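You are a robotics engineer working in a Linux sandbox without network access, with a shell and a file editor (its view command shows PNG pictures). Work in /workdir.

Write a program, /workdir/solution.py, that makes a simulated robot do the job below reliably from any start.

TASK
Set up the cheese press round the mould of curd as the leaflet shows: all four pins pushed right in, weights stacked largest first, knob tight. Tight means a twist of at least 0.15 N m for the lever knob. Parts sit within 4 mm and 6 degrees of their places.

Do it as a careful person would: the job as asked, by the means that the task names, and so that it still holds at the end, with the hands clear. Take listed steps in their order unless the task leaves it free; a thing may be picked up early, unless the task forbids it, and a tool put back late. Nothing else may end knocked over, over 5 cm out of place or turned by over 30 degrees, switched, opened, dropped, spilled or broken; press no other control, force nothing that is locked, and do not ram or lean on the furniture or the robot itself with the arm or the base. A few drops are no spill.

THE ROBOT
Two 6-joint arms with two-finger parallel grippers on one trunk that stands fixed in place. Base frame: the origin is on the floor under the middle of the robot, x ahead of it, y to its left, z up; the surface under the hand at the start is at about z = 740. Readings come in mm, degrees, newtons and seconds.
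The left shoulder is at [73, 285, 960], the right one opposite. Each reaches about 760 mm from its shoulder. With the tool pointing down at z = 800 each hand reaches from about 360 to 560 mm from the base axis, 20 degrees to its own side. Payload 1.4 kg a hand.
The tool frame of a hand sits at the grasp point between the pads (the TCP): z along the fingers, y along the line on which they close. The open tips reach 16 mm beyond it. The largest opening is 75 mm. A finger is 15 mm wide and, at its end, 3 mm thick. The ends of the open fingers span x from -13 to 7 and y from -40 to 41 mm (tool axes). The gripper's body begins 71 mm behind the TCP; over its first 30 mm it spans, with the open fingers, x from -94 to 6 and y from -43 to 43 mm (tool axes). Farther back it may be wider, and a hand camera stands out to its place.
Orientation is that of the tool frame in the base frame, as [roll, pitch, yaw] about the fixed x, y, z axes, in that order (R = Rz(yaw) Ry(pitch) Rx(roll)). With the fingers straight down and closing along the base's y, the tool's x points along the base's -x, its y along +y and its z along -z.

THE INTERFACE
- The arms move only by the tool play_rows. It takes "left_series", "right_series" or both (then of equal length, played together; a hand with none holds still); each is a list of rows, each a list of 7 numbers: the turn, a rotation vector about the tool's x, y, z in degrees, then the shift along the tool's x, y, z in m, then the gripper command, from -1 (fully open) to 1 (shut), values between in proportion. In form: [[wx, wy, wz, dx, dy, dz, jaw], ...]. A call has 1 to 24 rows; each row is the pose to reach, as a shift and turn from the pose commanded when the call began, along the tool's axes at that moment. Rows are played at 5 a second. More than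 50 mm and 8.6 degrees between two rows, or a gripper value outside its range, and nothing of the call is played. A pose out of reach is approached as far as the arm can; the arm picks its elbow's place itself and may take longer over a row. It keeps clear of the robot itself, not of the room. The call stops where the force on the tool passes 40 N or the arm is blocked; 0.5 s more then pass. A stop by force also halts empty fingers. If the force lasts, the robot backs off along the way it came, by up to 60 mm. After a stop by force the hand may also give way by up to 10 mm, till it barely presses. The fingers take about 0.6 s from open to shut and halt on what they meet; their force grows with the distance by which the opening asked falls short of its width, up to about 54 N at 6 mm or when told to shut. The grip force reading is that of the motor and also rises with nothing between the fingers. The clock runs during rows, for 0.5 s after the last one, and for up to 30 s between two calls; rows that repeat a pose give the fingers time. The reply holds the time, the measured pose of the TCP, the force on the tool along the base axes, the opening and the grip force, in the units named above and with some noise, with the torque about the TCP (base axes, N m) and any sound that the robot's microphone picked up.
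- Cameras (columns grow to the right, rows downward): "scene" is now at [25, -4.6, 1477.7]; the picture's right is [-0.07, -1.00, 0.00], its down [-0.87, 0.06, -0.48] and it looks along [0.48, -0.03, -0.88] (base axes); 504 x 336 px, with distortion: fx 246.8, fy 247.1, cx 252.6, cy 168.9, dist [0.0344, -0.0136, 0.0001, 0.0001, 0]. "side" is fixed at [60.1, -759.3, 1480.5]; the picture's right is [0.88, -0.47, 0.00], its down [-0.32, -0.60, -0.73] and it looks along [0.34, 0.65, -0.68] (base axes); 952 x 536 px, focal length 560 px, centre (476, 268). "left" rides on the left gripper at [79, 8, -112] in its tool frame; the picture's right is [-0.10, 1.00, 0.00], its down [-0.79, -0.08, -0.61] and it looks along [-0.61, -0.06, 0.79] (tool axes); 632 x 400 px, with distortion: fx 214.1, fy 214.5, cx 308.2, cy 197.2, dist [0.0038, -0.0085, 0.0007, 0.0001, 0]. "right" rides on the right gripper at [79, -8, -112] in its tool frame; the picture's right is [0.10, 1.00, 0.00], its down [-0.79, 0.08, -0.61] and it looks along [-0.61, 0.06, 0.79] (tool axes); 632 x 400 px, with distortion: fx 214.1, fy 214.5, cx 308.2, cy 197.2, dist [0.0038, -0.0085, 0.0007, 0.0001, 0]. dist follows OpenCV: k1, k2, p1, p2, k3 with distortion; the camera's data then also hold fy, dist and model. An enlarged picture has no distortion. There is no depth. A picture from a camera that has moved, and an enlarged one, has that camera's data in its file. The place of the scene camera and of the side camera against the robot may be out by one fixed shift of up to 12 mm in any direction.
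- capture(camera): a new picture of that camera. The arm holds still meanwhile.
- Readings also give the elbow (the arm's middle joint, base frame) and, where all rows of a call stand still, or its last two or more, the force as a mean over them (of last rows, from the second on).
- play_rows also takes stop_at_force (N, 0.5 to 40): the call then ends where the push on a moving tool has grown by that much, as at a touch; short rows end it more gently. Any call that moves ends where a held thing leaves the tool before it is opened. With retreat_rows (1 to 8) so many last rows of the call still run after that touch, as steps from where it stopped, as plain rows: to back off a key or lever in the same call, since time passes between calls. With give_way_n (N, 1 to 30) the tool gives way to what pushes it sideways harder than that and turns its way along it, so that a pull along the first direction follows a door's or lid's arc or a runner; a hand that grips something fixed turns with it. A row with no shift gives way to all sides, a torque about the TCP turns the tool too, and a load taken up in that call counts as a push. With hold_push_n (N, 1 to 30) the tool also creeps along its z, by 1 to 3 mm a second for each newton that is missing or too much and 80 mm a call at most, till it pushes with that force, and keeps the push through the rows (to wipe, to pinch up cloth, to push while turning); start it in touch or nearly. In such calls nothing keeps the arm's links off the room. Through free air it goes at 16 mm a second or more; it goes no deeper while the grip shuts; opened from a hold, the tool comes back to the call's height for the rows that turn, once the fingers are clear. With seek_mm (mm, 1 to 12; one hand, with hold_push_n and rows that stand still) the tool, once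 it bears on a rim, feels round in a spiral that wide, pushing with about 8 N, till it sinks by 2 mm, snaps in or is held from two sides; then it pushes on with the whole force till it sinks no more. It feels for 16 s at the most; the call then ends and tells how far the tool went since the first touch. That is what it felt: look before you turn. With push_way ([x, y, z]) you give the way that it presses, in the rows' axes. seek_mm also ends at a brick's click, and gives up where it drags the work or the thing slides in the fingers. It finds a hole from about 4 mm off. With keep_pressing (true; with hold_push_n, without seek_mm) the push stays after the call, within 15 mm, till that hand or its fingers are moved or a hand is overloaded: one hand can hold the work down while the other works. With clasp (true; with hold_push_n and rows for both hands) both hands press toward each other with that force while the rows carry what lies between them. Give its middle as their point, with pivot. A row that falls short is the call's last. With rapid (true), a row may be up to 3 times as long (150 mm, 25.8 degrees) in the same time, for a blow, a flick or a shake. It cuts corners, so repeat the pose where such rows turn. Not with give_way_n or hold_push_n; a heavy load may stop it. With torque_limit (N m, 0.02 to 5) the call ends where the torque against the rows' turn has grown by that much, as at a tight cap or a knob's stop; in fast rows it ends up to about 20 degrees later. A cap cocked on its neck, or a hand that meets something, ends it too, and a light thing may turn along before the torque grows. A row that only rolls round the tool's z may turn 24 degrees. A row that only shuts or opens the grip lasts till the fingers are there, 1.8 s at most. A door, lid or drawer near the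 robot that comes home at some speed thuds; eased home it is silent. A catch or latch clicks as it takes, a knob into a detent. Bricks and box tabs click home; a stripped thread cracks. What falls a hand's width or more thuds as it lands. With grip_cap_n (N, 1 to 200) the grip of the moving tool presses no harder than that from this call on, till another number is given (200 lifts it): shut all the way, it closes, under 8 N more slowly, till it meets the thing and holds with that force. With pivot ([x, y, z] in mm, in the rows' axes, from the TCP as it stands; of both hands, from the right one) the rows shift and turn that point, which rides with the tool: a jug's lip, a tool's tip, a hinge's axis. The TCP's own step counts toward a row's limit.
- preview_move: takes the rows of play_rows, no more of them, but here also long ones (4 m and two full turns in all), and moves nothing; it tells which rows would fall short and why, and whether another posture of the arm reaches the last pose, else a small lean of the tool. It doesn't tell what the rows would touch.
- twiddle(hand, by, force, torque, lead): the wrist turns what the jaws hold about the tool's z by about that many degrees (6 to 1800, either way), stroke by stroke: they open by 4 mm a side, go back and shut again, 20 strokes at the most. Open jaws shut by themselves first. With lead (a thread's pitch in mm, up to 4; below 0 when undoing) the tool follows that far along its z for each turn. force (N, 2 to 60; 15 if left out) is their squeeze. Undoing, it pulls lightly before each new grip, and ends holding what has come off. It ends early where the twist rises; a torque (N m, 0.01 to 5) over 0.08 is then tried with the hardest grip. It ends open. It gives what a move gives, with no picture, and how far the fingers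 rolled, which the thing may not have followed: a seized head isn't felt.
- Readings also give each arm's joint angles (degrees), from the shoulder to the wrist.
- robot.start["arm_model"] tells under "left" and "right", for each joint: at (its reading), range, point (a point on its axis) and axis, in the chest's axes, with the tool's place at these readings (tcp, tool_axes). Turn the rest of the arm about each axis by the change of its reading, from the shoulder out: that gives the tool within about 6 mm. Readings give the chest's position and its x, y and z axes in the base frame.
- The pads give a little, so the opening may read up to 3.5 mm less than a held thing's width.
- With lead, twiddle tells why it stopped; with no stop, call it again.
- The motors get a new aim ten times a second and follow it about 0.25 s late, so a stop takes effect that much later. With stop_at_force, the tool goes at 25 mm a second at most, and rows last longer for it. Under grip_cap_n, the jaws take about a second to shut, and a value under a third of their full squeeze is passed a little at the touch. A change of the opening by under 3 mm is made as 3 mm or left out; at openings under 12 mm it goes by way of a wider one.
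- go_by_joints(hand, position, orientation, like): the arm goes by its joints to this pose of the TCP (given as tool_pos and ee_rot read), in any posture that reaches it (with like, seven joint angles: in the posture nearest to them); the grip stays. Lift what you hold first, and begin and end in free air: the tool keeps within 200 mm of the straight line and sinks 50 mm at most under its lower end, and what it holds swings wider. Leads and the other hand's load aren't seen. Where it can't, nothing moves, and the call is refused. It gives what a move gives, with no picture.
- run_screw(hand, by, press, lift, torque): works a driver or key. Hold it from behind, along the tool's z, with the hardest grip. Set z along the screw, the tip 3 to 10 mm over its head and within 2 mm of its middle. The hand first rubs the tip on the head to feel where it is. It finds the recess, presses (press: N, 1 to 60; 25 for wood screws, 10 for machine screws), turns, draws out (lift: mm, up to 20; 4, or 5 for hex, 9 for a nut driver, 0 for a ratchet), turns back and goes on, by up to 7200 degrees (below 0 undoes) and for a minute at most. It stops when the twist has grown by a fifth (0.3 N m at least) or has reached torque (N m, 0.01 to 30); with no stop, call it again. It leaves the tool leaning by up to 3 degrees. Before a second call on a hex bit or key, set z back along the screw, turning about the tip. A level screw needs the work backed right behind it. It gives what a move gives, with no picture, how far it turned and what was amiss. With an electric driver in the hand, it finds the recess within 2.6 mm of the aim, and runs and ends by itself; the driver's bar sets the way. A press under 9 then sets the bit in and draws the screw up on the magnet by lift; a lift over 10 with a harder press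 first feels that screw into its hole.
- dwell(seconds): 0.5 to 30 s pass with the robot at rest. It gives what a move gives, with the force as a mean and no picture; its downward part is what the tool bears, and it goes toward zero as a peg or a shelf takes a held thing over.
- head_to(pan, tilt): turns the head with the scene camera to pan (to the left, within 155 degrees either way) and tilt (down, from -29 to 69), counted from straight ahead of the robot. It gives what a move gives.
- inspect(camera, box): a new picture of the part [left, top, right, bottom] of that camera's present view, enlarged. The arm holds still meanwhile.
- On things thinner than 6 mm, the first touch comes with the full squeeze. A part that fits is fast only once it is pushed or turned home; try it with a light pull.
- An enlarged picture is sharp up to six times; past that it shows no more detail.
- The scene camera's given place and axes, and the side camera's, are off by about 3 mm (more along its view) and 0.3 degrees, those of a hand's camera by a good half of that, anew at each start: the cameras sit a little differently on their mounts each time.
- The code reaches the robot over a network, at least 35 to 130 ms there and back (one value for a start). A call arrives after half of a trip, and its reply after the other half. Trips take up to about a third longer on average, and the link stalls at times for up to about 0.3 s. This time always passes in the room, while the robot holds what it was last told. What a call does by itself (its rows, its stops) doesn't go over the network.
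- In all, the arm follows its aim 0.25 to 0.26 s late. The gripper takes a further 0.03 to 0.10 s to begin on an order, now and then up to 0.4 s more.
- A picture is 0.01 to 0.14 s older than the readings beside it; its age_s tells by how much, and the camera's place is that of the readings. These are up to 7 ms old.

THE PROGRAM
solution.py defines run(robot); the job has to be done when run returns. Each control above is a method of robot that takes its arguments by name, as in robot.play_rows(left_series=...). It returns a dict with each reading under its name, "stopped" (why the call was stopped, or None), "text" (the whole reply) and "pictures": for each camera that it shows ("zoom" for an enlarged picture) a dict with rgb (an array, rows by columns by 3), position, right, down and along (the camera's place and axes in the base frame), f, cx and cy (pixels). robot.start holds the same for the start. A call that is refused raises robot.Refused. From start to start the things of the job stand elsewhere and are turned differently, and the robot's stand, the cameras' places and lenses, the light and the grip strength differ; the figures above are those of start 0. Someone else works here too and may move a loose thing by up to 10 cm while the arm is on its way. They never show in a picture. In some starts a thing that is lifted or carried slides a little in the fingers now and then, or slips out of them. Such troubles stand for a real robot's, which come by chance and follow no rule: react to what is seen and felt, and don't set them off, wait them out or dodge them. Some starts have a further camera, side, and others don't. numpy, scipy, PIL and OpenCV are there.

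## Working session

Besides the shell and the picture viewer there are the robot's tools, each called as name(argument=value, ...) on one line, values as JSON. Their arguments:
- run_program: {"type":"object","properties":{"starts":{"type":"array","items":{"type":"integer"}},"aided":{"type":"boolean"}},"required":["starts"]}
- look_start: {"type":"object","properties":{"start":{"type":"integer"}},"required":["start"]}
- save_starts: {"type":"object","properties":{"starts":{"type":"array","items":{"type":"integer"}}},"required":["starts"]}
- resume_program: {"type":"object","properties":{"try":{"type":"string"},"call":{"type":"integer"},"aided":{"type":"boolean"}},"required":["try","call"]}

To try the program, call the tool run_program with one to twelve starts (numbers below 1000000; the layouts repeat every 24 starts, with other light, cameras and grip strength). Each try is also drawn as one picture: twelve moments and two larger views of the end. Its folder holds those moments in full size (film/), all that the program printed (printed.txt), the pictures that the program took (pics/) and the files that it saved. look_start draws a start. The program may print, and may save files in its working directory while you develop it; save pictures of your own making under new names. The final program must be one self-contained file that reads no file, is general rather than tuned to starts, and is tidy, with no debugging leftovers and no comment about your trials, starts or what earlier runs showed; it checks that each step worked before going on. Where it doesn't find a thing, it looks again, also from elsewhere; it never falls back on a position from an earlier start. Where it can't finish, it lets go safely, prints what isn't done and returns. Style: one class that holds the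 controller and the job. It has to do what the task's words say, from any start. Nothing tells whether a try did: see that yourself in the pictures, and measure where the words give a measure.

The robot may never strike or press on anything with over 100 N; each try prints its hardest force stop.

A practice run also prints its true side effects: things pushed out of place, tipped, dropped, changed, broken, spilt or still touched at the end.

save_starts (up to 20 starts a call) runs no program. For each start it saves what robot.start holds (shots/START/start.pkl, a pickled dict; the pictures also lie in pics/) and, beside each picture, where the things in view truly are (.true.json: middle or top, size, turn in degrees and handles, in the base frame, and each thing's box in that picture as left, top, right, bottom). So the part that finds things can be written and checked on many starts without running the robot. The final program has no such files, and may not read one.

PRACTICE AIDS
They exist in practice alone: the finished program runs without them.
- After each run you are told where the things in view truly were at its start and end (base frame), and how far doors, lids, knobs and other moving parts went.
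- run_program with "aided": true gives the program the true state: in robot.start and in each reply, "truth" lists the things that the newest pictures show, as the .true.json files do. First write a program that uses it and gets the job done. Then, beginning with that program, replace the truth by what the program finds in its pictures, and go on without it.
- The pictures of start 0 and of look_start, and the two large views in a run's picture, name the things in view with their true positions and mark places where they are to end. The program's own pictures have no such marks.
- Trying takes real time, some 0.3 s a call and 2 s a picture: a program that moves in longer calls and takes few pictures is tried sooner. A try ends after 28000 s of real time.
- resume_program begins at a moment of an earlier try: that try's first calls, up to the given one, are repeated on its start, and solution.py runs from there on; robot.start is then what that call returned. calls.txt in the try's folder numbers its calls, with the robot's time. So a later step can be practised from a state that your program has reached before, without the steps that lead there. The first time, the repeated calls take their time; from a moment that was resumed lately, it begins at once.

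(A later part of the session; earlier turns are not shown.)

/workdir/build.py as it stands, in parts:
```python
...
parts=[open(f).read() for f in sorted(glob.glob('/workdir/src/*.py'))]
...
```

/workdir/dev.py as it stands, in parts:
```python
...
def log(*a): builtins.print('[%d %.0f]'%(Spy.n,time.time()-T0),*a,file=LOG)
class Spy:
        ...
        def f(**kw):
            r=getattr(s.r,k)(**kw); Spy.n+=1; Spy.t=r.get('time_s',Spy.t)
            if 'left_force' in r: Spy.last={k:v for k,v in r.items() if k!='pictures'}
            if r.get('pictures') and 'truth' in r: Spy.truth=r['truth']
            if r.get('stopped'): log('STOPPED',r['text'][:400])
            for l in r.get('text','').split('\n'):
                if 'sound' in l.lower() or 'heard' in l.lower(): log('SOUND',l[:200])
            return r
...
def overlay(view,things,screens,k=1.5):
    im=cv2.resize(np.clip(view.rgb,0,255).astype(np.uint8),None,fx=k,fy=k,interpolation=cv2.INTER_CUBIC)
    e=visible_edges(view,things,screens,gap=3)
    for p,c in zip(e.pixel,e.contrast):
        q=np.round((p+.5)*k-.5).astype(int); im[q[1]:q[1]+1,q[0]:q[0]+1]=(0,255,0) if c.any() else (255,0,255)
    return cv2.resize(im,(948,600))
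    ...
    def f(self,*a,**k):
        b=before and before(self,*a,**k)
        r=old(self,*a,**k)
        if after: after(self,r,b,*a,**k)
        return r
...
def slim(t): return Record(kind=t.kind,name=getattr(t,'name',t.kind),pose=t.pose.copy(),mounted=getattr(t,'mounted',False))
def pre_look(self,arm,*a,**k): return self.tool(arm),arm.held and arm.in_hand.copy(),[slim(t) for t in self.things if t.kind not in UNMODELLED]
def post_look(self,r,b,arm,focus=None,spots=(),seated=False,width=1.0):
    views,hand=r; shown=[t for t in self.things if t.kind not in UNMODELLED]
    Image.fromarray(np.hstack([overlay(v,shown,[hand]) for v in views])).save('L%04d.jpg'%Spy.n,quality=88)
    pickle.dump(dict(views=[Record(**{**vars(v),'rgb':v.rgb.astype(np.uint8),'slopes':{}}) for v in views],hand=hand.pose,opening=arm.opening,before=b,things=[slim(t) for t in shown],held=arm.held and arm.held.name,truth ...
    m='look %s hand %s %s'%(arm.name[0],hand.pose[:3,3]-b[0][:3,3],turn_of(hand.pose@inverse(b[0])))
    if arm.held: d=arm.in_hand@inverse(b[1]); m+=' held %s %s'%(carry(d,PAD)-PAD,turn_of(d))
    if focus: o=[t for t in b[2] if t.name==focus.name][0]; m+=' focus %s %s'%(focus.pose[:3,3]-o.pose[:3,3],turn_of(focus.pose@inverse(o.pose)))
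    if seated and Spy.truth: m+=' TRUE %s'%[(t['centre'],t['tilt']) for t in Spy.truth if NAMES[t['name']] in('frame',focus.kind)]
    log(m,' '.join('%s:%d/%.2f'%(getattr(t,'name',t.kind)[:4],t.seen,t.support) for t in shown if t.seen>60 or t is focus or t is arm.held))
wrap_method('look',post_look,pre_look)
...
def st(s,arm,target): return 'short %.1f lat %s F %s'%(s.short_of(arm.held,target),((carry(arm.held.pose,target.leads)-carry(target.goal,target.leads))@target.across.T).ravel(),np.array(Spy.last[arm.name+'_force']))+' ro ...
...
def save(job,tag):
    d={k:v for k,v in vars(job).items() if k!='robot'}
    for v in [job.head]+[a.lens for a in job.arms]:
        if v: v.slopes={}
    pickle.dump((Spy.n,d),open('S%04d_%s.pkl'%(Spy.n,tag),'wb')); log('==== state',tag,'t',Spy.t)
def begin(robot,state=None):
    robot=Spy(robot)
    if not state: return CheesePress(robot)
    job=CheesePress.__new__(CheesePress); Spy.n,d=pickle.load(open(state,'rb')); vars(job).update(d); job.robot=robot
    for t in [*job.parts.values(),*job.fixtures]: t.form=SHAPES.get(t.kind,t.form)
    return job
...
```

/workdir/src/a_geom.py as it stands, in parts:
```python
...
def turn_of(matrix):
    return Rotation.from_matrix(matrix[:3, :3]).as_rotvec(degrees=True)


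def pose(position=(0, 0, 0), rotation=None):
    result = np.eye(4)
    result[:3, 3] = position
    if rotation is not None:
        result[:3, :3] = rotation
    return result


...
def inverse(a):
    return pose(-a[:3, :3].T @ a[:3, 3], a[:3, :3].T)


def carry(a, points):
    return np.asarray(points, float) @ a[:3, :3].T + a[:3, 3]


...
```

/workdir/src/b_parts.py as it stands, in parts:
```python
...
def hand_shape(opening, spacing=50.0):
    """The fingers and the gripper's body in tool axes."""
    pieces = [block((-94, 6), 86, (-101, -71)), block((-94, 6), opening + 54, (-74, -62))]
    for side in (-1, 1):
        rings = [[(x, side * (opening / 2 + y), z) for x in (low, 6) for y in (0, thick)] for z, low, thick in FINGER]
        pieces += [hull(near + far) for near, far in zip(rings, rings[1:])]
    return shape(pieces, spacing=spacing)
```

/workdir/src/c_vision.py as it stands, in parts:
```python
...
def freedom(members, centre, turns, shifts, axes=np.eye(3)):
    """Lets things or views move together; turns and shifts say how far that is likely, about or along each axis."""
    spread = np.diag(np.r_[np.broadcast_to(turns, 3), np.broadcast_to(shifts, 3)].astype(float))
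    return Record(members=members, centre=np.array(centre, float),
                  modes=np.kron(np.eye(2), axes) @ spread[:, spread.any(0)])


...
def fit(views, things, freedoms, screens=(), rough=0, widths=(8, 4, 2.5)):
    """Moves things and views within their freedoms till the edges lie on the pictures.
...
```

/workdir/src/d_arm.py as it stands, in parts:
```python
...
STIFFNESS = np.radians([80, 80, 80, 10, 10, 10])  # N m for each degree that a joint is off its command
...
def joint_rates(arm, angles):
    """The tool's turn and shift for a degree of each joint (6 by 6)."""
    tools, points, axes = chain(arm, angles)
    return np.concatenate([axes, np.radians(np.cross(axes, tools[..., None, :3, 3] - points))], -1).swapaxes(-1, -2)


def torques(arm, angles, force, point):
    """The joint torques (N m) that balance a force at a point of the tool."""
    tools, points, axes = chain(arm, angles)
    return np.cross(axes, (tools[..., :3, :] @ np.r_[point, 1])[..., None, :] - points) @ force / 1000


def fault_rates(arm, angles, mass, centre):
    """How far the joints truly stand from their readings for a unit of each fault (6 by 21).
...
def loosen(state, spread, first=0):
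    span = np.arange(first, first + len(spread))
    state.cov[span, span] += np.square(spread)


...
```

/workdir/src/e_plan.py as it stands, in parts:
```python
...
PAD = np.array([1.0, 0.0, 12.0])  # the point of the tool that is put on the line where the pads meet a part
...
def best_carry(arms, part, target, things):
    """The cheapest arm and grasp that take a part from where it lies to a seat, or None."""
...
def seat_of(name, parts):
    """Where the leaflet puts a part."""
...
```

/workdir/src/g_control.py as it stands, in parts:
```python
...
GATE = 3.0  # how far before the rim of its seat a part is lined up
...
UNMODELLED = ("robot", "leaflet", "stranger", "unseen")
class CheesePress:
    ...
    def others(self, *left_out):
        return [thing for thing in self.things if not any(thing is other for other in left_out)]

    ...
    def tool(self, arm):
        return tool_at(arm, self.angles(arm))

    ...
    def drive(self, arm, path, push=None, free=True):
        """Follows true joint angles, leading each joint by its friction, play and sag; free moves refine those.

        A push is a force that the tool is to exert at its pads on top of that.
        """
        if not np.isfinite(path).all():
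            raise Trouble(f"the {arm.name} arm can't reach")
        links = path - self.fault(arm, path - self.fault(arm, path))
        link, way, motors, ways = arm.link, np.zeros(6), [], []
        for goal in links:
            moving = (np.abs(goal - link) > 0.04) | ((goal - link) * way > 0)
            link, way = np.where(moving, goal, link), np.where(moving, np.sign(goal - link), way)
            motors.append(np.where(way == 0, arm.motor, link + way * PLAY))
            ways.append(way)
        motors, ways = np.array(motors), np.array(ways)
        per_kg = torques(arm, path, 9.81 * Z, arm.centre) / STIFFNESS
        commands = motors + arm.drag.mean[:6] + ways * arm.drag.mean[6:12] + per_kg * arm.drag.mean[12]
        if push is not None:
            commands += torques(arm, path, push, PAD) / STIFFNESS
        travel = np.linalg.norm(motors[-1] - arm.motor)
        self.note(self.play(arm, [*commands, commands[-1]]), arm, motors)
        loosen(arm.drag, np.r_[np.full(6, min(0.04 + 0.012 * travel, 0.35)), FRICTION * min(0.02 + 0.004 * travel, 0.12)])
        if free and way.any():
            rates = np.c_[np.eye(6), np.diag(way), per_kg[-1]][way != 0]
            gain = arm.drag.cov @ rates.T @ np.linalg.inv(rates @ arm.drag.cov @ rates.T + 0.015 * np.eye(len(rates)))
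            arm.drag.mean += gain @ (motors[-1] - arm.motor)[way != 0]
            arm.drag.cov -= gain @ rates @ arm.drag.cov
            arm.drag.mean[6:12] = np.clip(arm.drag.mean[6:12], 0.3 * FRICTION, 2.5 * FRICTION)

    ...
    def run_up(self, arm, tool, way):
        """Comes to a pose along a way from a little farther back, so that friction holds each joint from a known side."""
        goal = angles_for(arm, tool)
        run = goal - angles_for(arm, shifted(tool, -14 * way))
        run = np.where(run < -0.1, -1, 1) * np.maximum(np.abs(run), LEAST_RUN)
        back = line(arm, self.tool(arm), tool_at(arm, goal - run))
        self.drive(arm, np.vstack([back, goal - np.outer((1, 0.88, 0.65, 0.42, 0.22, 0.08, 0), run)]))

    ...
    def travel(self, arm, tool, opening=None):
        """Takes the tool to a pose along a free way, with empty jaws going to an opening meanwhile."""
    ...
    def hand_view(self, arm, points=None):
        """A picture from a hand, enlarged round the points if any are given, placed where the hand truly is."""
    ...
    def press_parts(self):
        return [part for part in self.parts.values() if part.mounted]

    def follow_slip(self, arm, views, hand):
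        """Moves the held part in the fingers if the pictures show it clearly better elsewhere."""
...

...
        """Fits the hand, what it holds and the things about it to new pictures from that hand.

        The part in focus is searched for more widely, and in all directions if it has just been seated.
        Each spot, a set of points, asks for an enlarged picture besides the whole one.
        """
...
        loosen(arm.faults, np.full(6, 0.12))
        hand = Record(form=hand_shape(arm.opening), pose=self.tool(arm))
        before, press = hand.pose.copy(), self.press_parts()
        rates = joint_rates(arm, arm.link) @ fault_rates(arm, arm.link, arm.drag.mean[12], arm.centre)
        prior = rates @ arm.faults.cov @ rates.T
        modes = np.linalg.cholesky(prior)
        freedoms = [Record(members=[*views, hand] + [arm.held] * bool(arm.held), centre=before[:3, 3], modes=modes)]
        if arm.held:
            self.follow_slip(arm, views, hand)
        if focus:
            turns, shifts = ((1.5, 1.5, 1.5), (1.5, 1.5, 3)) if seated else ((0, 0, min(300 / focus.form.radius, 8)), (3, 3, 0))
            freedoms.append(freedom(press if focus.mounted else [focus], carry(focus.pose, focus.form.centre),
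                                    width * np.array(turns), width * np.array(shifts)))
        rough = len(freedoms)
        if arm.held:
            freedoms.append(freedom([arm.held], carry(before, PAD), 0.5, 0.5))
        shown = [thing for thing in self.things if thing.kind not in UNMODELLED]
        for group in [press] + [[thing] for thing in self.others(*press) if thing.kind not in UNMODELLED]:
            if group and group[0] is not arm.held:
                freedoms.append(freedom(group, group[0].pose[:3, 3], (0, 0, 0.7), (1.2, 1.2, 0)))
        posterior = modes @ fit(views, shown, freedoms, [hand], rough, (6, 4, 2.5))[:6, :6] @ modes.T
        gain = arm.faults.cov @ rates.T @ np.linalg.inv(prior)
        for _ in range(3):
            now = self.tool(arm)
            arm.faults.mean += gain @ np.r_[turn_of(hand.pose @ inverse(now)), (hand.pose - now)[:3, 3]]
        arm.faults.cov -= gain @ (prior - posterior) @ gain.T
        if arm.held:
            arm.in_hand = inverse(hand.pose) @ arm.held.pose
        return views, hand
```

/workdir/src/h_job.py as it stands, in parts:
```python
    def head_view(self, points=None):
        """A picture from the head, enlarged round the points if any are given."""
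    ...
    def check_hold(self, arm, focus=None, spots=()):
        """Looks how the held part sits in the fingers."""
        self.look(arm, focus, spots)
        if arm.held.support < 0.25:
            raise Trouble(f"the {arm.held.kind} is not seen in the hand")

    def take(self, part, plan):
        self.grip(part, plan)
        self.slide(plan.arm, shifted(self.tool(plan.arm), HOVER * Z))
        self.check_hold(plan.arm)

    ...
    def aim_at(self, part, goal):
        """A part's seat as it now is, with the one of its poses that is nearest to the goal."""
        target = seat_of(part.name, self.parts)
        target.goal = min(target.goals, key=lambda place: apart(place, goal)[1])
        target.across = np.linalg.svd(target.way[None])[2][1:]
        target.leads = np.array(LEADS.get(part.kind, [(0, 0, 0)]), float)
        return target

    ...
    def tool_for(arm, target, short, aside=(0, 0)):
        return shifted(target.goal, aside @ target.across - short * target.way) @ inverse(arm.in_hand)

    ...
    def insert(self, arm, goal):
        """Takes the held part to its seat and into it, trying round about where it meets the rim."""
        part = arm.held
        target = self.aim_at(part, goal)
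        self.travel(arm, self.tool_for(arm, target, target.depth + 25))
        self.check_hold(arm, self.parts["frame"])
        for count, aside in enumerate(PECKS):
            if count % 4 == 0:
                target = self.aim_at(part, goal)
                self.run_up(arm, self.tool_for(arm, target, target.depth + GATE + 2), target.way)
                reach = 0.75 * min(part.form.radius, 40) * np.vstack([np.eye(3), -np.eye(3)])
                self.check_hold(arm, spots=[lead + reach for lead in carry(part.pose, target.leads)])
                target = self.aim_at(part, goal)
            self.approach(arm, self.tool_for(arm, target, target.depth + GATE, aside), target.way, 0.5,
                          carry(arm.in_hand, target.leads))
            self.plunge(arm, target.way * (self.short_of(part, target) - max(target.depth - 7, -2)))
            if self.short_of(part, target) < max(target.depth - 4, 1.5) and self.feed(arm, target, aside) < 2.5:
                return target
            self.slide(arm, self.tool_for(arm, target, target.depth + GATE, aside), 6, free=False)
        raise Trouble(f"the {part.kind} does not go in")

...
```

```bash
cd /workdir; cat runs/022_start0/log.txt | cut -c1-230
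```

```text
[8 0] ==== state pan t 14.2
[9 6] travel left [515. 232. 820.] miss [-0.5  2.3  1. ] m 0.00
[10 8] look l hand [-16.8   1.6  -8.9] [ 1.5  3.2 -0.4] focus [5.8 6.6 0. ] [0.  0.  0.1] fram:177/0.55 pan:361/0.03
[10 9] PRINT the pan was not where it had been; trying again
[11 14] travel left [407. 185. 820.] miss [ 2.3 -2.2  2.7] m 0.00
[12 16] look l hand [9.1 0.8 2.8] [ 0.6 -1.4 -3.6] focus [9.1 8.5 0. ] [0.  0.  0.3] fram:199/0.80 leve:127/0.63 bar:132/0.87 pan:438/0.70 moul:302/0.57
[13 20]   run_up [ 0.6  0.7 -0.5] [ 0.1 -0.   0.3] m 0.00
[14 22] look l hand [-1.   0.3 -0.6] [ 0.1  0.1 -0.2] focus [ 0.  -0.1  0. ] [ 0.   0.  -0.3] fram:167/0.81 leve:79/0.58 bar:79/0.85 pan:439/0.65 moul:260/0.58
[15 25]   run_up [ 1.8 -0.3  2.4] [-0.1 -0.2 -0.1] m 0.00
[16 28]   run_up [-0.1 -0.4 -0.4] [0.  0.  0.2] m 0.00
[17 31] gripped pan left opening 1.6 width 3 cost 1.1 tilt 30 q [-13.  27. 114.  10. -15.  24.]
[19 37] look l hand [ 1.8 -0.2  0.7] [ 0.1 -0.4 -0.3] held [-0.8 -0.9  0.7] [ 0.1 -0.2  1.1] fram:226/0.79 leve:124/0.64 bar:133/0.89 pan:404/0.66 moul:291/0.59
[20 50] travel left [406.   1. 827.] miss [ 0.9 -0.5 -1.9] m 0.13
[21 53] look l hand [ 2.4 -0.4 -1.1] [ 0.5 -0.4 -0.1] held [0.  0.3 0.5] [0.  0.1 0.2] focus [-3.   2.1  0. ] [ 0.   0.  -0.3] fram:205/0.62 leve:331/0.77 bar:345/0.76 pan:316/0.59
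[22 59]   run_up [-2.2  1.9 -1.8] [ 0.1  0.3 -0.3] m 0.13
[24 62] look l hand [ 0.2  1.  -0.2] [ 0.2 -0.   0.1] held [-0.  -0.8 -0.4] [ 0.2 -0.1 -0.3] fram:198/0.66 leve:330/0.74 bar:334/0.80 pan:692/0.57
[25 68]   run_up [ 0.5 -0.1  0.3] [-0.  -0.   0.1] m 0.13
[25 68]    gate short 9.1 lat [-0.   0.5] F [ 1.4 -0.9  1.4] rot [ 0.   0.  -0.1]
[26 72]    plunged depth 6.4 short 0.1 lat [0.1 0.1] F [-0.1 -0.3  1.9] rot [ 0.  -0.  -0.1]
[27 74]  fed short -1.0 lat [-0.5 -0.5] F [ 0.2 -0.1  3.9] rot [-0.2 -0.2  0.1]
[31 83] look l hand [0.8 0.6 1.1] [ 0.1 -0.2  0. ] focus [ 0.7  0.5 -0.4] [ 0.  -0.1 -0. ] TRUE [([471.0, -17.0, 850.0], 0), ([470.0, 13.0, 780.0], 0)] fram:245/0.65 leve:332/0.76 bar:322/0.82 pan:341/0.65
[31 83] ==== state mould t 59.6
[33 95] travel left [ 60. 560. 980.] miss [-0.4  1.2 -2.5] m 0.00
[35 106] travel right [258. 160. 862.] miss [ 3.2 -3.5  1.5] m 0.00
[36 108] look r hand [-19.4  10.9   2.5] [ 2.6 -1.6 -2.2] focus [ 0.6 -0.2  0. ] [ 0.   0.  -0.5] moul:339/0.74 foll:106/0.83
[37 112]   run_up [-4.4 -5.1 -6.9] [-1.3  0.5  0.1] m 0.00
[38 115]   run_up [0.  1.2 0.5] [ 0.2  0.  -0.2] m 0.00
[39 117] look r hand [ 0.2 -1.1 -0.5] [ 0.   0.1 -0.1] focus [ 0.5 -0.3  0. ] [ 0.  0. -0.] fram:66/0.89 moul:331/0.64
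[40 120]   run_up [-0.1 -1.7 -1.8] [-0.4  0.2  0.1] m 0.00
[41 123]   run_up [-0.7  0.6 -0.6] [-0.1  0.2 -0.1] m 0.00
[42 126] gripped mould right opening 3.7 width 3 cost 1.0 tilt 25 q [ 63.  49.  61.  51.  13. -27.]
[44 131] look r hand [0.9 1.5 4.2] [ 0.4 -0.4 -0.1] held [-0.2 -0.7  0.4] [ 1.2  0.2 -0.4] fram:79/0.87 moul:323/0.72
[45 139] travel right [421.  17. 871.] miss [-3.7 -0.9 -6.2] m 0.32
[46 141] look r hand [-1.3 -1.2  3.3] [ 0.5 -0.  -0.1] held [-0.1  0.2  0.9] [-0.3 -0.2 -0.3] focus [-1.2  0.4  0. ] [0.  0.  0.3] fram:282/0.61 leve:206/0.81 bar:172/0.77 pan:157/0.72 moul:320/0.68 foll:75/0.84
[47 146]   run_up [ 0.6 -1.3  0.4] [-0.1 -0.1 -0. ] m 0.32
[49 149] look r hand [-0.4  0.2 -0.2] [-0.  0.  0.] held [-0.2  0.  -0.7] [ 0.1 -0.1  0. ] fram:261/0.70 leve:265/0.79 bar:201/0.79 pan:360/0.64 moul:511/0.71 foll:75/0.82
[50 154]   run_up [-0.4  0.9  0.1] [ 0.1 -0.  -0. ] m 0.32
[51 159]   run_up [-1.3 -0.  -0.9] [-0.1  0.3  0.1] m 0.32
[52 164]   run_up [ 0.6 -0.  -0. ] [-0.  -0.  -0.1] m 0.32
[52 164]    gate short 8.0 lat [0.1 0.6] F [ 0.5 -1.2  0.2] rot [0.  0.  0.1]
[53 168]    plunged depth 5 short -0.2 lat [1.2 0.3] F [ 0.2 -0.7  2.2] rot [ 0.1 -0.1  0.1]
[53 168]  fed short -0.2 lat [1.2 0.3] F [ 0.2 -0.7  2.2] rot [ 0.1 -0.1  0.1]
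[57 177] look r hand [-0.1  0.1  2.9] [ 0.1 -0.2  0. ] focus [ 0.1  1.1 -0.6] [ 0.  -0.3 -0. ] TRUE [([471.0, -17.0, 850.0], 0), ([469.0, 13.0, 809.0], 0)] fram:330/0.70 leve:238/0.78 bar:184/0.79 pan:186/0.63 moul:310/0.76
[57 177] ==== state follower t 118.4
[59 191] travel right [  60. -560.  980.] miss [-3.   0.  -1.2] m 0.00
[61 199] travel left [339. 344. 836.] miss [0.6 1.4 4.2] m 0.00
[62 201] look l hand [-0.8 -3.  -0.5] [-0.6 -0.3 -0.3] focus [-1.1  0.7  0. ] [ 0.  0. -0.] fram:95/0.77 leve:88/0.67 foll:237/0.77 plun:98/0.82
[63 204]   run_up [ 0.  -0.  -0.4] [0.1 0.3 0.1] m 0.00
[64 205] look l hand [-0.1  0.2 -0. ] [-0.1 -0.1  0. ] focus [0.2 0.5 0. ] [ 0.  0. -0.] fram:78/0.75 leve:84/0.65 foll:236/0.80 plun:126/0.78
[65 209]   run_up [0.2 0.1 0.1] [-0.2 -0.2  0. ] m 0.00
[66 211] gripped follower left opening 32.7 width 34 cost 1.2 tilt 25 q [ 16.  16. 122.  32. -23.  70.]
[68 217] look l hand [ 1.  -1.2  0.8] [-0.1 -0.3 -0.2] held [-0.2 -1.   0.6] [-0.1 -0.2  0. ] leve:92/0.67 foll:233/0.74 plun:94/0.77
[70 231] travel left [457.  12. 911.] miss [-0.7 -3.7 -3.1] m 0.05
[71 233] look l hand [-2.   2.   0.8] [ 0.4 -0.2 -0.3] held [-0.5  0.7  0.1] [ 0.2 -0.3 -0.1] focus [-2.7  0.5  0. ] [0.  0.  0.5] fram:1009/0.64 pan:180/0.57 moul:187/0.44 foll:225/0.56 red:68/0.91
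[72 238]   run_up [-0.1  1.2  0.1] [ 0.4  0.1 -0.7] m 0.05
[74 241] look l hand [ 0.2  0.7 -0.2] [0.1 0.  0.1] held [ 0.2  0.  -0.2] [-0.2  0.1  0.1] fram:1140/0.65 pan:302/0.59 moul:366/0.36 foll:550/0.55 red:67/0.94 gree:64/0.85
[75 246]   run_up [0.9 0.5 0.6] [-0.  -0.2 -0. ] m 0.05
[76 250]   run_up [ 0.1  1.  -0.9] [-0.  -0.  -0.1] m 0.05
[77 255]   run_up [-0.1  0.   0.2] [ 0.1 -0.2  0.1] m 0.05
[77 255]    gate short 32.8 lat [-0.1  0.1] F [-0.5 -1.3  2.1] rot [-0.1  0.2 -0.1]
[78 259]    plunged depth 30 short 24.6 lat [ 1.6 -0.9] F [ 0.  -0.6  2.5] rot [ 0.3 -0.   0.1]
[80 265]  fed short -0.4 lat [-0.5 -1. ] F [ 0.2 -0.6  4.1] rot [-0.2 -0.2  0.2]
[84 272] look l hand [0.2 0.6 1.1] [ 0.2 -0.2 -0.1] focus [0.  0.3 0.3] [ 0.2 -0.3  0. ] TRUE [([471.0, -17.0, 850.0], 0), ([470.0, 13.0, 835.0], 0)] fram:999/0.63 pan:214/0.62 moul:250/0.65 foll:143/0.74 red:68/0.95 gree:62/0.86
[84 272] ==== state bar t 177.0
[85 277] travel left [328. -76. 819.] miss [ 2.3 -1.6  1.9] m 0.00
[86 279] look l hand [ 1.5  2.5 -3. ] [ 0.8 -0.4  0. ] focus [-1.4  0.1  0. ] [0.  0.  0.2] fram:396/0.71 leve:304/0.81 bar:241/0.93 pan:131/0.43 moul:89/0.68
[87 282]   run_up [-0.5  1.4 -1.3] [0.5 0.3 0.1] m 0.00
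[88 284] look l hand [ 0.8  0.7 -0.6] [ 0.2 -0.2  0. ] focus [ 0.  -0.3  0. ] [0. 0. 0.] fram:308/0.59 leve:310/0.82 bar:326/0.83 pan:144/0.35
[89 287]   run_up [ 0.   0.2 -0.2] [-0.  -0.2  0.2] m 0.00
[90 289] gripped bar left opening 49.0 width 50 cost 3.6 tilt 40 q [-49.  39.  96.  11. -27.  32.]
[92 295] look l hand [1.9 1.1 0.2] [ 0.1 -0.3  0.2] held [-0.4 -1.3  0.1] [ 0.2  0.1 -0.2] fram:399/0.69 leve:304/0.80 bar:377/0.75 pan:119/0.42 moul:80/0.71
[93 303] travel left [ 461.   20. 1009.] miss [ 1.7  2.1 -1.9] m 0.10
[94 305] look l hand [-0.6  0.4  0.6] [ 0.  -0.1  0. ] held [0.1 0.4 0.1] [-0.3 -0.2  0. ] focus [ 1.5 -0.6  0. ] [ 0.   0.  -0.8] fram:13/0.89 leve:163/0.85 bar:377/0.72
[95 309]   run_up [0.4 0.8 0.9] [-0.1 -0.1  0.3] m 0.10
[98 315] look l hand [-0.4 -0.5  1.4] [ 0.2 -0.4 -0. ] held [ 1.1 -0.4  1.1] [ 0.2 -0.2 -0.1] leve:511/0.84 bar:1120/0.56 pin0:70/0.43 pin1:76/0.48 pin2:71/0.45
[99 321]   run_up [-0.3 -0.2  0.9] [ 0.2  0.1 -0.2] m 0.10
[100 325]   run_up [-0.7 -0.1  0.5] [ 0.1  0.3 -0. ] m 0.09
[101 330]   run_up [-0.3  0.4 -0.3] [ 0.  -0.2  0.2] m 0.09
[101 330]    gate short 89.3 lat [-0.4  0.  -0.4 -0.5] F [ 9.8 -4.1  2.7] rot [-0.   0.2 -0.2]
[102 333]    plunged depth 86.0 short 84.9 lat [-0.2 -0.3 -0.2 -0.7] F [ 8.7 -4.8  3.9] rot [-0.3 -0.4 -0.1]
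[104 341]   run_up [ 0.6  0.3 -0.1] [ 0.2 -0.   0.1] m 0.09
[105 346]   run_up [-0.1  0.4  0.2] [-0.3 -0.2 -0.2] m 0.09
[106 350]   run_up [-1.   0.5 -0.1] [0.1 0.2 0. ] m 0.09
[106 350]    gate short 89.3 lat [-1.  -0.6 -1.  -0.7] F [10.3 -4.4  1.7] rot [-0.1 -0.2 -0. ]
[107 354]    plunged depth 86.0 short 84.8 lat [-0.   0.1 -0.   0.2] F [ 8.1 -4.4  3.6] rot [-0.3 -0.6  0. ]
[109 360]   run_up [ 0.8 -0.4  0.7] [-0.1 -0.  -0. ] m 0.09
[110 365]   run_up [-0.3 -0.1 -0.1] [ 0.2 -0.  -0.1] m 0.09
[111 369]   run_up [-0.3 -0.3 -0.8] [ 0.  -0.1  0.2] m 0.09
[111 369]    gate short 89.8 lat [ 0.3 -0.8  0.3 -1.3] F [10.5 -4.5  3.1] rot [-0.   0.1 -0.2]
[112 373]    plunged depth 86.0 short 84.3 lat [ 0.6 -0.7  0.6 -1.1] F [ 9.1 -5.1  4.3] rot [-0.3 -0.5 -0.1]
[114 379]   run_up [-0.1 -0.3 -0. ] [-0.2 -0.  -0.1] m 0.09
[114 379]    gate short 89.3 lat [0.9 0.5 0.9 0.8] F [ 9.6 -4.   2.8] rot [0.2 0.  0.1]
[115 382]    plunged depth 86.0 short 83.7 lat [1.1 0.3 1.1 0.4] F [ 9.5 -4.4  4.4] rot [ 0.  -0.5  0.1]
[117 389]   run_up [ 0.  -0.1  0.4] [ 0.1 -0.1  0.1] m 0.09
[120 393] look l hand [0.4 0.2 1. ] [ 0.1 -0.4  0. ] held [-0.9  0.2 -1.1] [-0.1 -0.2  0.1] leve:507/0.87 bar:1123/0.66 pin0:70/0.47 pin1:77/0.43 pin2:75/0.47
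[121 399]   run_up [ 0.2  0.6 -0.2] [0.1 0.2 0. ] m 0.09
[122 403]   run_up [ 0.4 -0.6 -0.7] [-0.2  0.2  0.1] m 0.09
[123 407]   run_up [0.4 0.4 1.4] [ 0.1 -0.4 -0. ] m 0.09
[123 407]    gate short 87.7 lat [-1.5  0.3 -1.5  0.3] F [ 9.5 -4.6  1.9] rot [-0.1  0.4  0. ]
[124 410]    plunged depth 86.0 short 86.6 lat [-1.8 -0.5 -1.8 -0.6] F [ 9.8 -5.3  5.5] rot [-0.4 -0.3 -0. ]
[126 417]   run_up [-0.5  0.4 -0.3] [ 0.1  0.2 -0.2] m 0.10
[127 421]   run_up [-0.5 -0.1 -0.2] [-0.3  0.  -0.1] m 0.09
[128 425]   run_up [ 0.1 -0.3 -0.1] [0.1 0.1 0.1] m 0.10
[128 425]    gate short 89.2 lat [ 1.3 -0.5  1.3 -0.7] F [ 9.8 -5.3  2.9] rot [-0.1 -0.1 -0.1]
[129 428]    plunged depth 86.0 short 86.2 lat [ 1.5 -0.3  1.5 -0.5] F [ 8.9 -5.1  5.5] rot [-0.4 -0.8 -0.1]
[131 436]   run_up [ 0.5  0.3 -0.1] [ 0.1 -0.1 -0. ] m 0.10
[132 440]   run_up [-0.6 -0.1  0.1] [-0.3 -0.2  0. ] m 0.10
[133 444]   run_up [ 0.3  0.2 -0.1] [ 0.2 -0.   0.1] m 0.10
[133 444]    gate short 89.4 lat [-0.6  1.7 -0.5  1.5] F [10.3 -5.5  2.9] rot [-0.2  0.  -0.1]
[134 448]    plunged depth 86.0 short 86.0 lat [-0.4  1.9 -0.4  1.7] F [ 8.6 -4.6  4.8] rot [-0.4 -0.6 -0.1]
[136 454]   run_up [ 0.2 -0.1  0.6] [0.1 0.  0.1] m 0.10
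[136 454]    gate short 88.6 lat [-0.5 -0.9 -0.5 -1.2] F [ 8.1 -4.9  2.8] rot [-0.1 -0.  -0.1]
[137 457]    plunged depth 86.0 short 85.9 lat [-0.6 -1.3 -0.6 -1.6] F [ 8.1 -5.1  4.7] rot [-0.4 -0.6 -0.1]
[139 463]   run_up [-1.1 -0.5  0.2] [-0.3 -0.1 -0.1] m 0.10
[142 467] look l hand [ 0.3 -0.4  1.2] [ 0.1 -0.5 -0.1] held [ 0.6 -0.5 -0.1] [-0.3 -0.   0. ] leve:514/0.88 bar:1122/0.55 pin0:81/0.47 pin1:87/0.45 pin2:82/0.44
[143 473]   run_up [ 0.3  0.3 -0. ] [ 0.3  0.1 -0.2] m 0.10
[144 477]   run_up [-0.3 -1.3 -0.1] [-0.2 -0.  -0.1] m 0.10
[145 482]   run_up [ 0.2  0.9 -0. ] [ 0.1 -0.1  0.1] m 0.10
[145 482]    gate short 89.2 lat [0.5 0.9 0.5 0.7] F [10.2 -4.6  3.7] rot [-0.1  0.1 -0.1]
[146 486]    plunged depth 86.0 short 86.5 lat [1.4 0.6 1.4 0.7] F [ 9.7 -5.6  4.8] rot [-0.4 -0.5  0. ]
[148 493]   run_up [0.3 0.7 0.8] [0.1 0.  0.2] m 0.10
[149 497]   run_up [ 0.4 -0.1 -0.5] [-0.2  0.1 -0.1] m 0.10
[150 501]   run_up [ 0.3 -0.3  0. ] [-0.2  0.  -0. ] m 0.10
[150 501]    gate short 89.2 lat [-1.2  0.8 -1.2  0.9] F [10.4 -5.1  3.5] rot [ 0.2 -0.   0. ]
[151 505]    plunged depth 86.0 short 85.3 lat [-1.3  0.3 -1.3  0.5] F [ 8.9 -5.5  3.5] rot [-0.2 -0.7  0.1]
[153 511]   run_up [-0.1 -0.8 -1.1] [-0.   0.2  0.1] m 0.10
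[154 515]   run_up [ 0.3 -0.1  1.5] [ 0.2 -0.2  0.1] m 0.10
[155 520]   run_up [-0.4  0.7  0.1] [-0.  -0.3 -0.2] m 0.10
[155 520]    gate short 89.0 lat [ 0.  -2.2  0.  -1.5] F [10.9 -4.6  3.8] rot [0.  0.3 0.2]
[156 524]    plunged depth 86.0 short 85.6 lat [ 0.8 -1.8  0.8 -1.7] F [ 9.8 -3.7  4.3] rot [-0.2 -0.4  0. ]
[158 531]   run_up [ 0.2 -0.5 -1.6] [-0.1 -0.1 -0. ] m 0.10
[159 536]   run_up [-0.3  0.2  1. ] [-0.  -0.1 -0.1] m 0.10
[160 540]   run_up [-1.   0.   0.2] [-0.   0.1 -0. ] m 0.10
[160 540]    gate short 88.9 lat [0.5 0.7 0.5 0.8] F [10.4 -4.9  2.2] rot [ 0.  -0.1  0. ]
[161 544]    plunged depth 86.0 short 85.4 lat [1.1 1.5 1.1 1.6] F [ 8.7 -4.   4.2] rot [-0.1 -0.6  0. ]
[163 552]   run_up [ 1.6 -0.4 -0.5] [-0.   0.  -0.1] m 0.10
[166 556] look l hand [ 0.6 -0.1  0.9] [ 0.  -0.4 -0.1] held [-0.6  0.7 -0. ] [ 0.2 -0.1  0. ] leve:515/0.88 bar:1128/0.60 pin0:70/0.47 pin1:77/0.47 pin2:80/0.50
[167 562]   run_up [-0.4  0.4 -1.6] [0.4 0.3 0.3] m 0.10
[168 566]   run_up [-0.2  0.2  1.2] [-0.3 -0.   0.1] m 0.10
[168 566]    gate short 88.1 lat [-1.7 -0.9 -1.7 -1.3] F [11.5 -5.4  2.4] rot [ 0.3  0.  -0.1]
[169 570]    plunged depth 86.0 short 86.1 lat [-1.5 -0.7 -1.5 -1.2] F [ 9.5 -5.1  4.9] rot [-0.1 -0.7 -0.2]
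[171 576]   run_up [0.4 0.1 1. ] [ 0.2 -0.1  0.1] m 0.10
[172 581]   run_up [-0.2  0.1  0.2] [-0.  -0.1 -0.2] m 0.10
[172 581]    gate short 88.8 lat [ 1.9 -0.9  1.9 -0.2] F [ 9.9 -6.3  2.6] rot [0.  0.1 0.2]
[173 584]    plunged depth 86.0 short 86.4 lat [ 1.8 -1.3  1.8 -0.7] F [ 9.2 -5.8  4.1] rot [-0.3 -0.5  0.2]
[175 592]   run_up [-0.6 -0.2 -0.5] [0.1 0.3 0.1] m 0.10
[176 596]   run_up [ 0.1 -0.2  0.7] [-0.1  0.  -0.1] m 0.10
[176 596]    gate short 88.4 lat [-1.   1.6 -1.   2. ] F [10.1 -5.1  2.6] rot [ 0.1 -0.   0.1]
[177 600]    plunged depth 86.0 short 86.5 lat [-1.   1.4 -1.   1.7] F [ 8.7 -5.   4. ] rot [-0.3 -0.7  0.1]
[179 606]   run_up [-0.3  0.1  0.3] [-0.1 -0.2  0.1] m 0.10
[179 606]    gate short 88.9 lat [-0.3 -2.2 -0.3 -2.6] F [10.3 -4.3  3.3] rot [ 0.1  0.2 -0.1]
[180 611]    plunged depth 86.0 short 85.9 lat [-0.2 -2.5 -0.2 -2.8] F [ 9.2 -4.9  5.2] rot [-0.2 -0.6 -0.1]
[182 618]   run_up [0.1 0.1 0.2] [-0.3  0.  -0.2] m 0.10
[185 623] look l hand [ 0.7  0.1 -0. ] [ 0.1 -0.3 -0.1] held [-0.3  0.   0.1] [-0.2 -0.1 -0.1] leve:512/0.88 bar:1127/0.66 pin0:81/0.43 pin1:88/0.46 pin2:82/0.45
[186 629]   run_up [-0.1 -0.3 -0.5] [ 0.   0.1 -0.1] m 0.10
[186 629]    gate short 89.5 lat [2.  1.2 2.  1.5] F [ 9.4 -4.8  2.2] rot [-0.  -0.1  0.1]
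[187 633]    plunged depth 86.0 short 86.0 lat [2.3 1.2 2.3 1.5] F [ 8.1 -4.4  4.3] rot [-0.3 -0.8  0.1]
[189 639]   run_up [ 0.6  0.7 -0.1] [ 0.2 -0.3  0.2] m 0.10
[190 644]   run_up [-0.5 -0.9  0.3] [-0.2  0.1 -0.1] m 0.10
[191 649]   run_up [1.  1.  0.1] [0.3 0.1 0.2] m 0.10
[191 649]    gate short 89.4 lat [-3.3  1.3 -3.3  0.8] F [ 9.7 -5.2  2.5] rot [-0.3 -0.1 -0.2]
[192 653]    plunged depth 86.0 short 86.7 lat [-2.9  1.6 -2.9  1. ] F [ 8.8 -3.9  3.9] rot [-0.5 -0.5 -0.2]
[194 660]   run_up [-0.2 -1.1 -0.2] [-0.1 -0.1 -0. ] m 0.10
[195 666]   run_up [ 0.  -0.9  1.3] [-0.2  0.   0. ] m 0.10
[196 670]   run_up [-0.6 -0.2 -0.7] [ 0.  -0.1 -0.3] m 0.10
[196 670]    gate short 89.7 lat [ 1.8 -2.6  1.8 -1.8] F [10.1 -4.6  2.7] rot [-0.   0.1  0.3]
[197 675]    plunged depth 86.0 short 86.4 lat [ 1.9 -2.8  1.9 -2.1] F [ 8.9 -5.3  4.6] rot [-0.4 -0.7  0.2]
[199 682]   run_up [-0.1  1.  -0.5] [ 0.1 -0.1  0.2] m 0.10
[200 687]   run_up [-0.1 -0.3 -0.6] [-0.2  0.2 -0.1] m 0.10
[200 687]    gate short 89.9 lat [0.3 2.1 0.3 2.4] F [10.2 -5.9  3.5] rot [ 0.2 -0.2  0.1]
[201 691]    plunged depth 86.0 short 85.5 lat [0.2 2.1 0.2 2.4] F [ 8.4 -3.9  4.2] rot [-0.2 -0.8  0.1]
[203 699]   run_up [0.4 0.1 0.5] [ 0.2 -0.  -0.1] m 0.10
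[206 704] look l hand [ 0.9 -0.   0.1] [ 0.  -0.4 -0.1] held [-0.1  0.2  0. ] [ 0. -0. -0.] leve:510/0.87 bar:1129/0.64 pin0:74/0.46 pin1:82/0.49 pin2:78/0.46
[207 710]   run_up [-0.8  0.  -1. ] [ 0.1 -0.1  0.1] m 0.10
[208 715]   run_up [0.6 0.6 0.1] [ 0.1 -0.1 -0. ] m 0.10
[209 720]   run_up [-0.2 -0.4 -0.6] [-0.2  0.1 -0.1] m 0.10
[209 720]    gate short 89.8 lat [-1.2 -2.3 -1.2 -2. ] F [10.2 -3.9  3.2] rot [ 0.2 -0.1  0.1]
[210 724]    plunged depth 86.0 short 85.8 lat [-1.4 -2.6 -1.4 -2.6] F [ 8.3 -5.4  3.8] rot [-0.2 -0.8 -0. ]
[212 732]   run_up [ 0.  -0.4  0.3] [-0.2  0.1 -0.1] m 0.10
[213 737]   run_up [ 0.9 -0.1  1.3] [-0.2 -0.   0.1] m 0.10
[214 741]   run_up [-0.4  0.3 -0.3] [ 0.4  0.1 -0. ] m 0.10
[214 741]    gate short 89.9 lat [ 2.1 -0.1  2.1 -0. ] F [10.1 -4.7  2.9] rot [-0.4 -0.1  0. ]
[215 746]    plunged depth 86.0 short 86.7 lat [2.8 1.  2.8 1.2] F [ 5.6 -3.5  2.8] rot [-0.6 -0.5  0.1]
[217 752]   run_up [-0.5  0.7  0.4] [0.2 0.  0.3] m 0.10
[218 757]   run_up [ 0.7 -0.1  0.6] [-0.  -0.1  0. ] m 0.10
[219 761]   run_up [-0.4 -0.5 -0.5] [-0.4 -0.  -0.2] m 0.10
[219 761]    gate short 90.1 lat [-1.6  0.7 -1.6  1.4] F [10.4 -4.5  3.1] rot [0.4 0.  0.2]
[220 766]    plunged depth 86.0 short 85.5 lat [-1.6  0.4 -1.6  0.9] F [ 8.9 -4.2  4.1] rot [-0.  -0.7  0.2]
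[222 773]   run_up [-0.1 -0.1 -0.1] [ 0.2 -0.2 -0. ] m 0.10
[222 773]    gate short 89.4 lat [ 0.7 -2.7  0.7 -2.5] F [ 9.8 -3.7  1.8] rot [-0.2  0.2  0. ]
[223 777]    plunged depth 86.0 short 86.8 lat [ 0.9 -2.2  0.8 -2.3] F [ 8.6 -3.4  2.9] rot [-0.5 -0.4 -0. ]
[224 780] Traceback (most recent call last):
  File "solution.py", line 1703, in go
    job.persist(job.mount,n)
    ~~~~~~~~~~~^^^^^^^^^^^^^
  File "solution.py", line 1620, in persist
    return step(*arguments)
  File "solution.py", line 1607, in mount
    target = self.insert(plan.arm, plan.goal)
  File "solution.py", line 1591, in insert
    raise Trouble(f"the {part.kind} does not go in")
<run_path>.Trouble: the bar does not go in
```

View /workdir/runs/022_start0/L0098.jpg

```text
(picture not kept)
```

```bash
cd /workdir && cat > sub.py <<'E'
def rd(f): return open(f if '.' in f and f[1]!='_' else 'src/'+f).read()
def wr(f,s): open(f if '.' in f and f[1]!='_' else 'src/'+f,'w').write(s)
def sub(f,a,b,n=1):
    s=rd(f); assert s.count(a)>=1,(f,a); wr(f,s.replace(a,b) if n==0 else s.replace(a,b,n))
def cut(f,a,b,new):
    s=rd(f); i=s.index(a); j=s.index(b,i+1) if b else len(s); wr(f,s[:i]+new+s[j:])
A,B,C,D,P,F,G,H='a_geom.py','b_parts.py','c_vision.py','d_arm.py','e_plan.py','f_search.py','g_control.py','h_job.py'
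E
python - <<'E'
from sub import *
cut(G,'    def look(',None,'''    def look(self, arm, focus=None, spots=(), seated=False, width=1.0):
        """Fits the hand, what it holds and the things about it to new pictures from that hand.

        The part in focus is searched for more widely, and in all directions if it has just been seated.
        Spots, each a set of points, ask for enlarged pictures; then only the press counts beside the held part.
        """
        views = [self.hand_view(arm)] + [self.hand_view(arm, points) for points in spots]
        loosen(arm.faults, np.full(6, 0.12))
        hand = Record(form=hand_shape(arm.opening), pose=self.tool(arm))
        before, press, held = hand.pose.copy(), self.press_parts(), [arm.held] * bool(arm.held)
        rates = joint_rates(arm, arm.link) @ fault_rates(arm, arm.link, arm.drag.mean[12], arm.centre)
        prior = rates @ arm.faults.cov @ rates.T
        modes = np.linalg.cholesky(prior)
        freedoms = [Record(members=[*views, hand, *held], centre=before[:3, 3], modes=modes)]
        loose = [] if spots else [thing for thing in self.others(*press, *held) if thing.kind not in UNMODELLED]
        if held:
            self.follow_slip(arm, views, hand)
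        if focus:
            turns, shifts = ((1.5, 1.5, 1.5), (1.5, 1.5, 3)) if seated else ((0, 0, min(300 / focus.form.radius, 8)), (3, 3, 0))
            freedoms.append(freedom(press if focus.mounted else [focus], carry(focus.pose, focus.form.centre),
                                    width * np.array(turns), width * np.array(shifts)))
        rough = len(freedoms)
        freedoms += [freedom(held, carry(before, PAD), 0.5, 0.5)] * len(held)
        freedoms += [freedom(group, group[0].pose[:3, 3], (0, 0, 0.4), (0.8, 0.8, 0))
                     for group in [press] + [[thing] for thing in loose] if group and not spots]
        if held and spots and arm.held.kind in HIDING:
            above = self.head_view(carry(arm.held.pose, list(itertools.product((-120, 120), (-30, 30), (-70, 30)))))
            fit([above], press, [freedom([above], before[:3, 3], 0.3, 4)], [hand, *held], 1, (6, 3))
            views.insert(0, above)
            freedoms.append(freedom([above], before[:3, 3], 0.3, 4))
        posterior = modes @ fit(views, press + held + loose, freedoms, [hand], rough, (6, 4, 2.5))[:6, :6] @ modes.T
        gain = arm.faults.cov @ rates.T @ np.linalg.inv(prior)
        for _ in range(3):
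            now = self.tool(arm)
            arm.faults.mean += gain @ np.r_[turn_of(hand.pose @ inverse(now)), (hand.pose - now)[:3, 3]]
        arm.faults.cov -= gain @ (prior - posterior) @ gain.T
        if held:
            arm.in_hand = inverse(hand.pose) @ arm.held.pose
        return views, hand

''')
sub(G,'GATE = ','HIDING = ("bar", "lever")  # parts that hide their seats from the hand that holds them\nGATE = ')
sub(G,'''            commands += torques(arm, path, push, PAD) / STIFFNESS''','''            commands += torques(arm, path, *push) / STIFFNESS''')
sub(G,'A push is a force that the tool is to exert at its pads on top of that.','A push is a force, or one for each step, that the tool is to exert on top of that, with its point of the tool.')
sub(D,'''    return np.cross(axes, (tools[..., :3, :] @ np.r_[point, 1])[..., None, :] - points) @ force / 1000''','''    levers = np.cross(axes, (tools[..., :3, :] @ np.r_[point, 1])[..., None, :] - points)
    return (levers * np.asarray(force)[..., None, :]).sum(-1) / 1000''')
sub(H,'''        self.check_hold(arm, self.parts["frame"])
''','''        self.check_hold(arm, None if part.kind in HIDING else self.parts["frame"])
''')
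sub('dev.py',"if t.seen>60 or","if getattr(t,'seen',0)>60 or")
sub('dev.py',"np.hstack([overlay(v,shown,[hand]) for v in views])","np.hstack([overlay(v,shown,[hand]) for v in views[-3:]] if len(views)<4 else [overlay(v,shown,[hand]) for v in (views[0],views[1],views[3])])")
sub('dev.py',"def pre_look(self,arm,*a,**k): return","def pre_look(self,arm,*a,**k):\n    for t in self.things: t.seen=0; t.support=0\n    return")
E
cat > d5.py <<'E'
def run(robot):
    job=begin(robot,'/workdir/runs/022_start0/S0084_bar.pkl')
    try:
        part,target=job.parts['bar'],seat_of('bar',job.parts)
        plan=best_carry(job.arms,part,target,job.others(part)); arm=plan.arm
        job.take(part,plan); target=job.aim_at(part,plan.goal)
        job.travel(arm,job.tool_for(arm,target,target.depth+25)); job.check_hold(arm)
        for k in range(3):
            job.run_up(arm,job.tool_for(arm,target,target.depth+GATE+2),target.way)
            reach=25*np.vstack([np.eye(3),-np.eye(3)])
            job.check_hold(arm,spots=[lead+reach for lead in carry(part.pose,target.leads)])
            log(st(job,arm,target),[(t['centre'],t['yaw']) for t in Spy.truth if t['name'] in('guide bar','press frame')],target.across)
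        save(job,'gate')
    except Exception: log(traceback.format_exc())
E
python build.py dev.py d5.py
```

```text
1742 lines
```

resume_program(try="022_start0", call=76, aided=true)

```text
start 0: the program ran to its end; ended at 201 s after 27 calls; force stops 0; side effects: cheese guide is still touched; picture: runs/023_start0/film.png
truly, at the start (base frame, mm): press frame middle [471.0, -17.0, 850.0], turned -89.0 degrees; whey pan middle [515.0, 291.0, 750.0], turned -121.0 degrees; cheese mould middle [308.0, 165.0, 775.0], turned 63.0 degrees; follower disc middle [348.0, 341.0, 761.0], turned 83.0 degrees; guide bar middle [337.0, -82.0, 749.0], turned -93.0 degrees; plunger rod middle [274.0, 372.0, 777.0], turned -44.0 degrees; press lever middle [236.0, -82.0, 781.0], turned -100.0 degrees; steel pin middle [281.0, -327.0, 749.0], turned -88.0 degrees; steel pin middle [283.0, -369.0, 749.0], turned -88.0 degrees; steel pin middle [285.0, -410.0, 749.0], turned -88.0 degrees; steel pin middle [286.0, -452.0, 749.0], turned -88.0 degrees; black weight middle [399.0, -308.0, 746.0], turned -76.0 degrees; red weight middle [552.0, -390.0, 746.0], turned -73.0 degrees; green weight middle [561.0, -304.0, 746.0], turned -122.0 degrees; yellow weight middle [394.0, -385.0, 746.0], turned -98.0 degrees; lever knob middle [381.0, -446.0, 754.0], turned -92.0 degrees
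truly, at the end (base frame, mm): press frame middle [471.0, -17.0, 850.0], turned -89.0 degrees; whey pan middle [470.0, 13.0, 780.0], turned -151.0 degrees; cheese mould middle [469.0, 13.0, 809.0], turned 49.0 degrees; follower disc middle [468.0, 12.0, 835.0], turned 146.0 degrees; guide bar middle [469.0, 12.0, 973.0], turned -89.0 degrees; plunger rod middle [274.0, 372.0, 777.0], turned -44.0 degrees; press lever middle [236.0, -82.0, 781.0], turned -100.0 degrees; steel pin middle [281.0, -327.0, 749.0], turned -88.0 degrees; steel pin middle [283.0, -369.0, 749.0], turned -88.0 degrees; steel pin middle [285.0, -410.0, 749.0], turned -88.0 degrees; steel pin middle [286.0, -452.0, 749.0], turned -88.0 degrees; black weight middle [399.0, -308.0, 746.0], turned -76.0 degrees; red weight middle [552.0, -390.0, 746.0], turned -73.0 degrees; green weight middle [561.0, -304.0, 746.0], turned -122.0 degrees; yellow weight middle [394.0, -385.0, 746.0], turned -98.0 degrees; lever knob middle [381.0, -446.0, 754.0], turned -92.0 degrees
```

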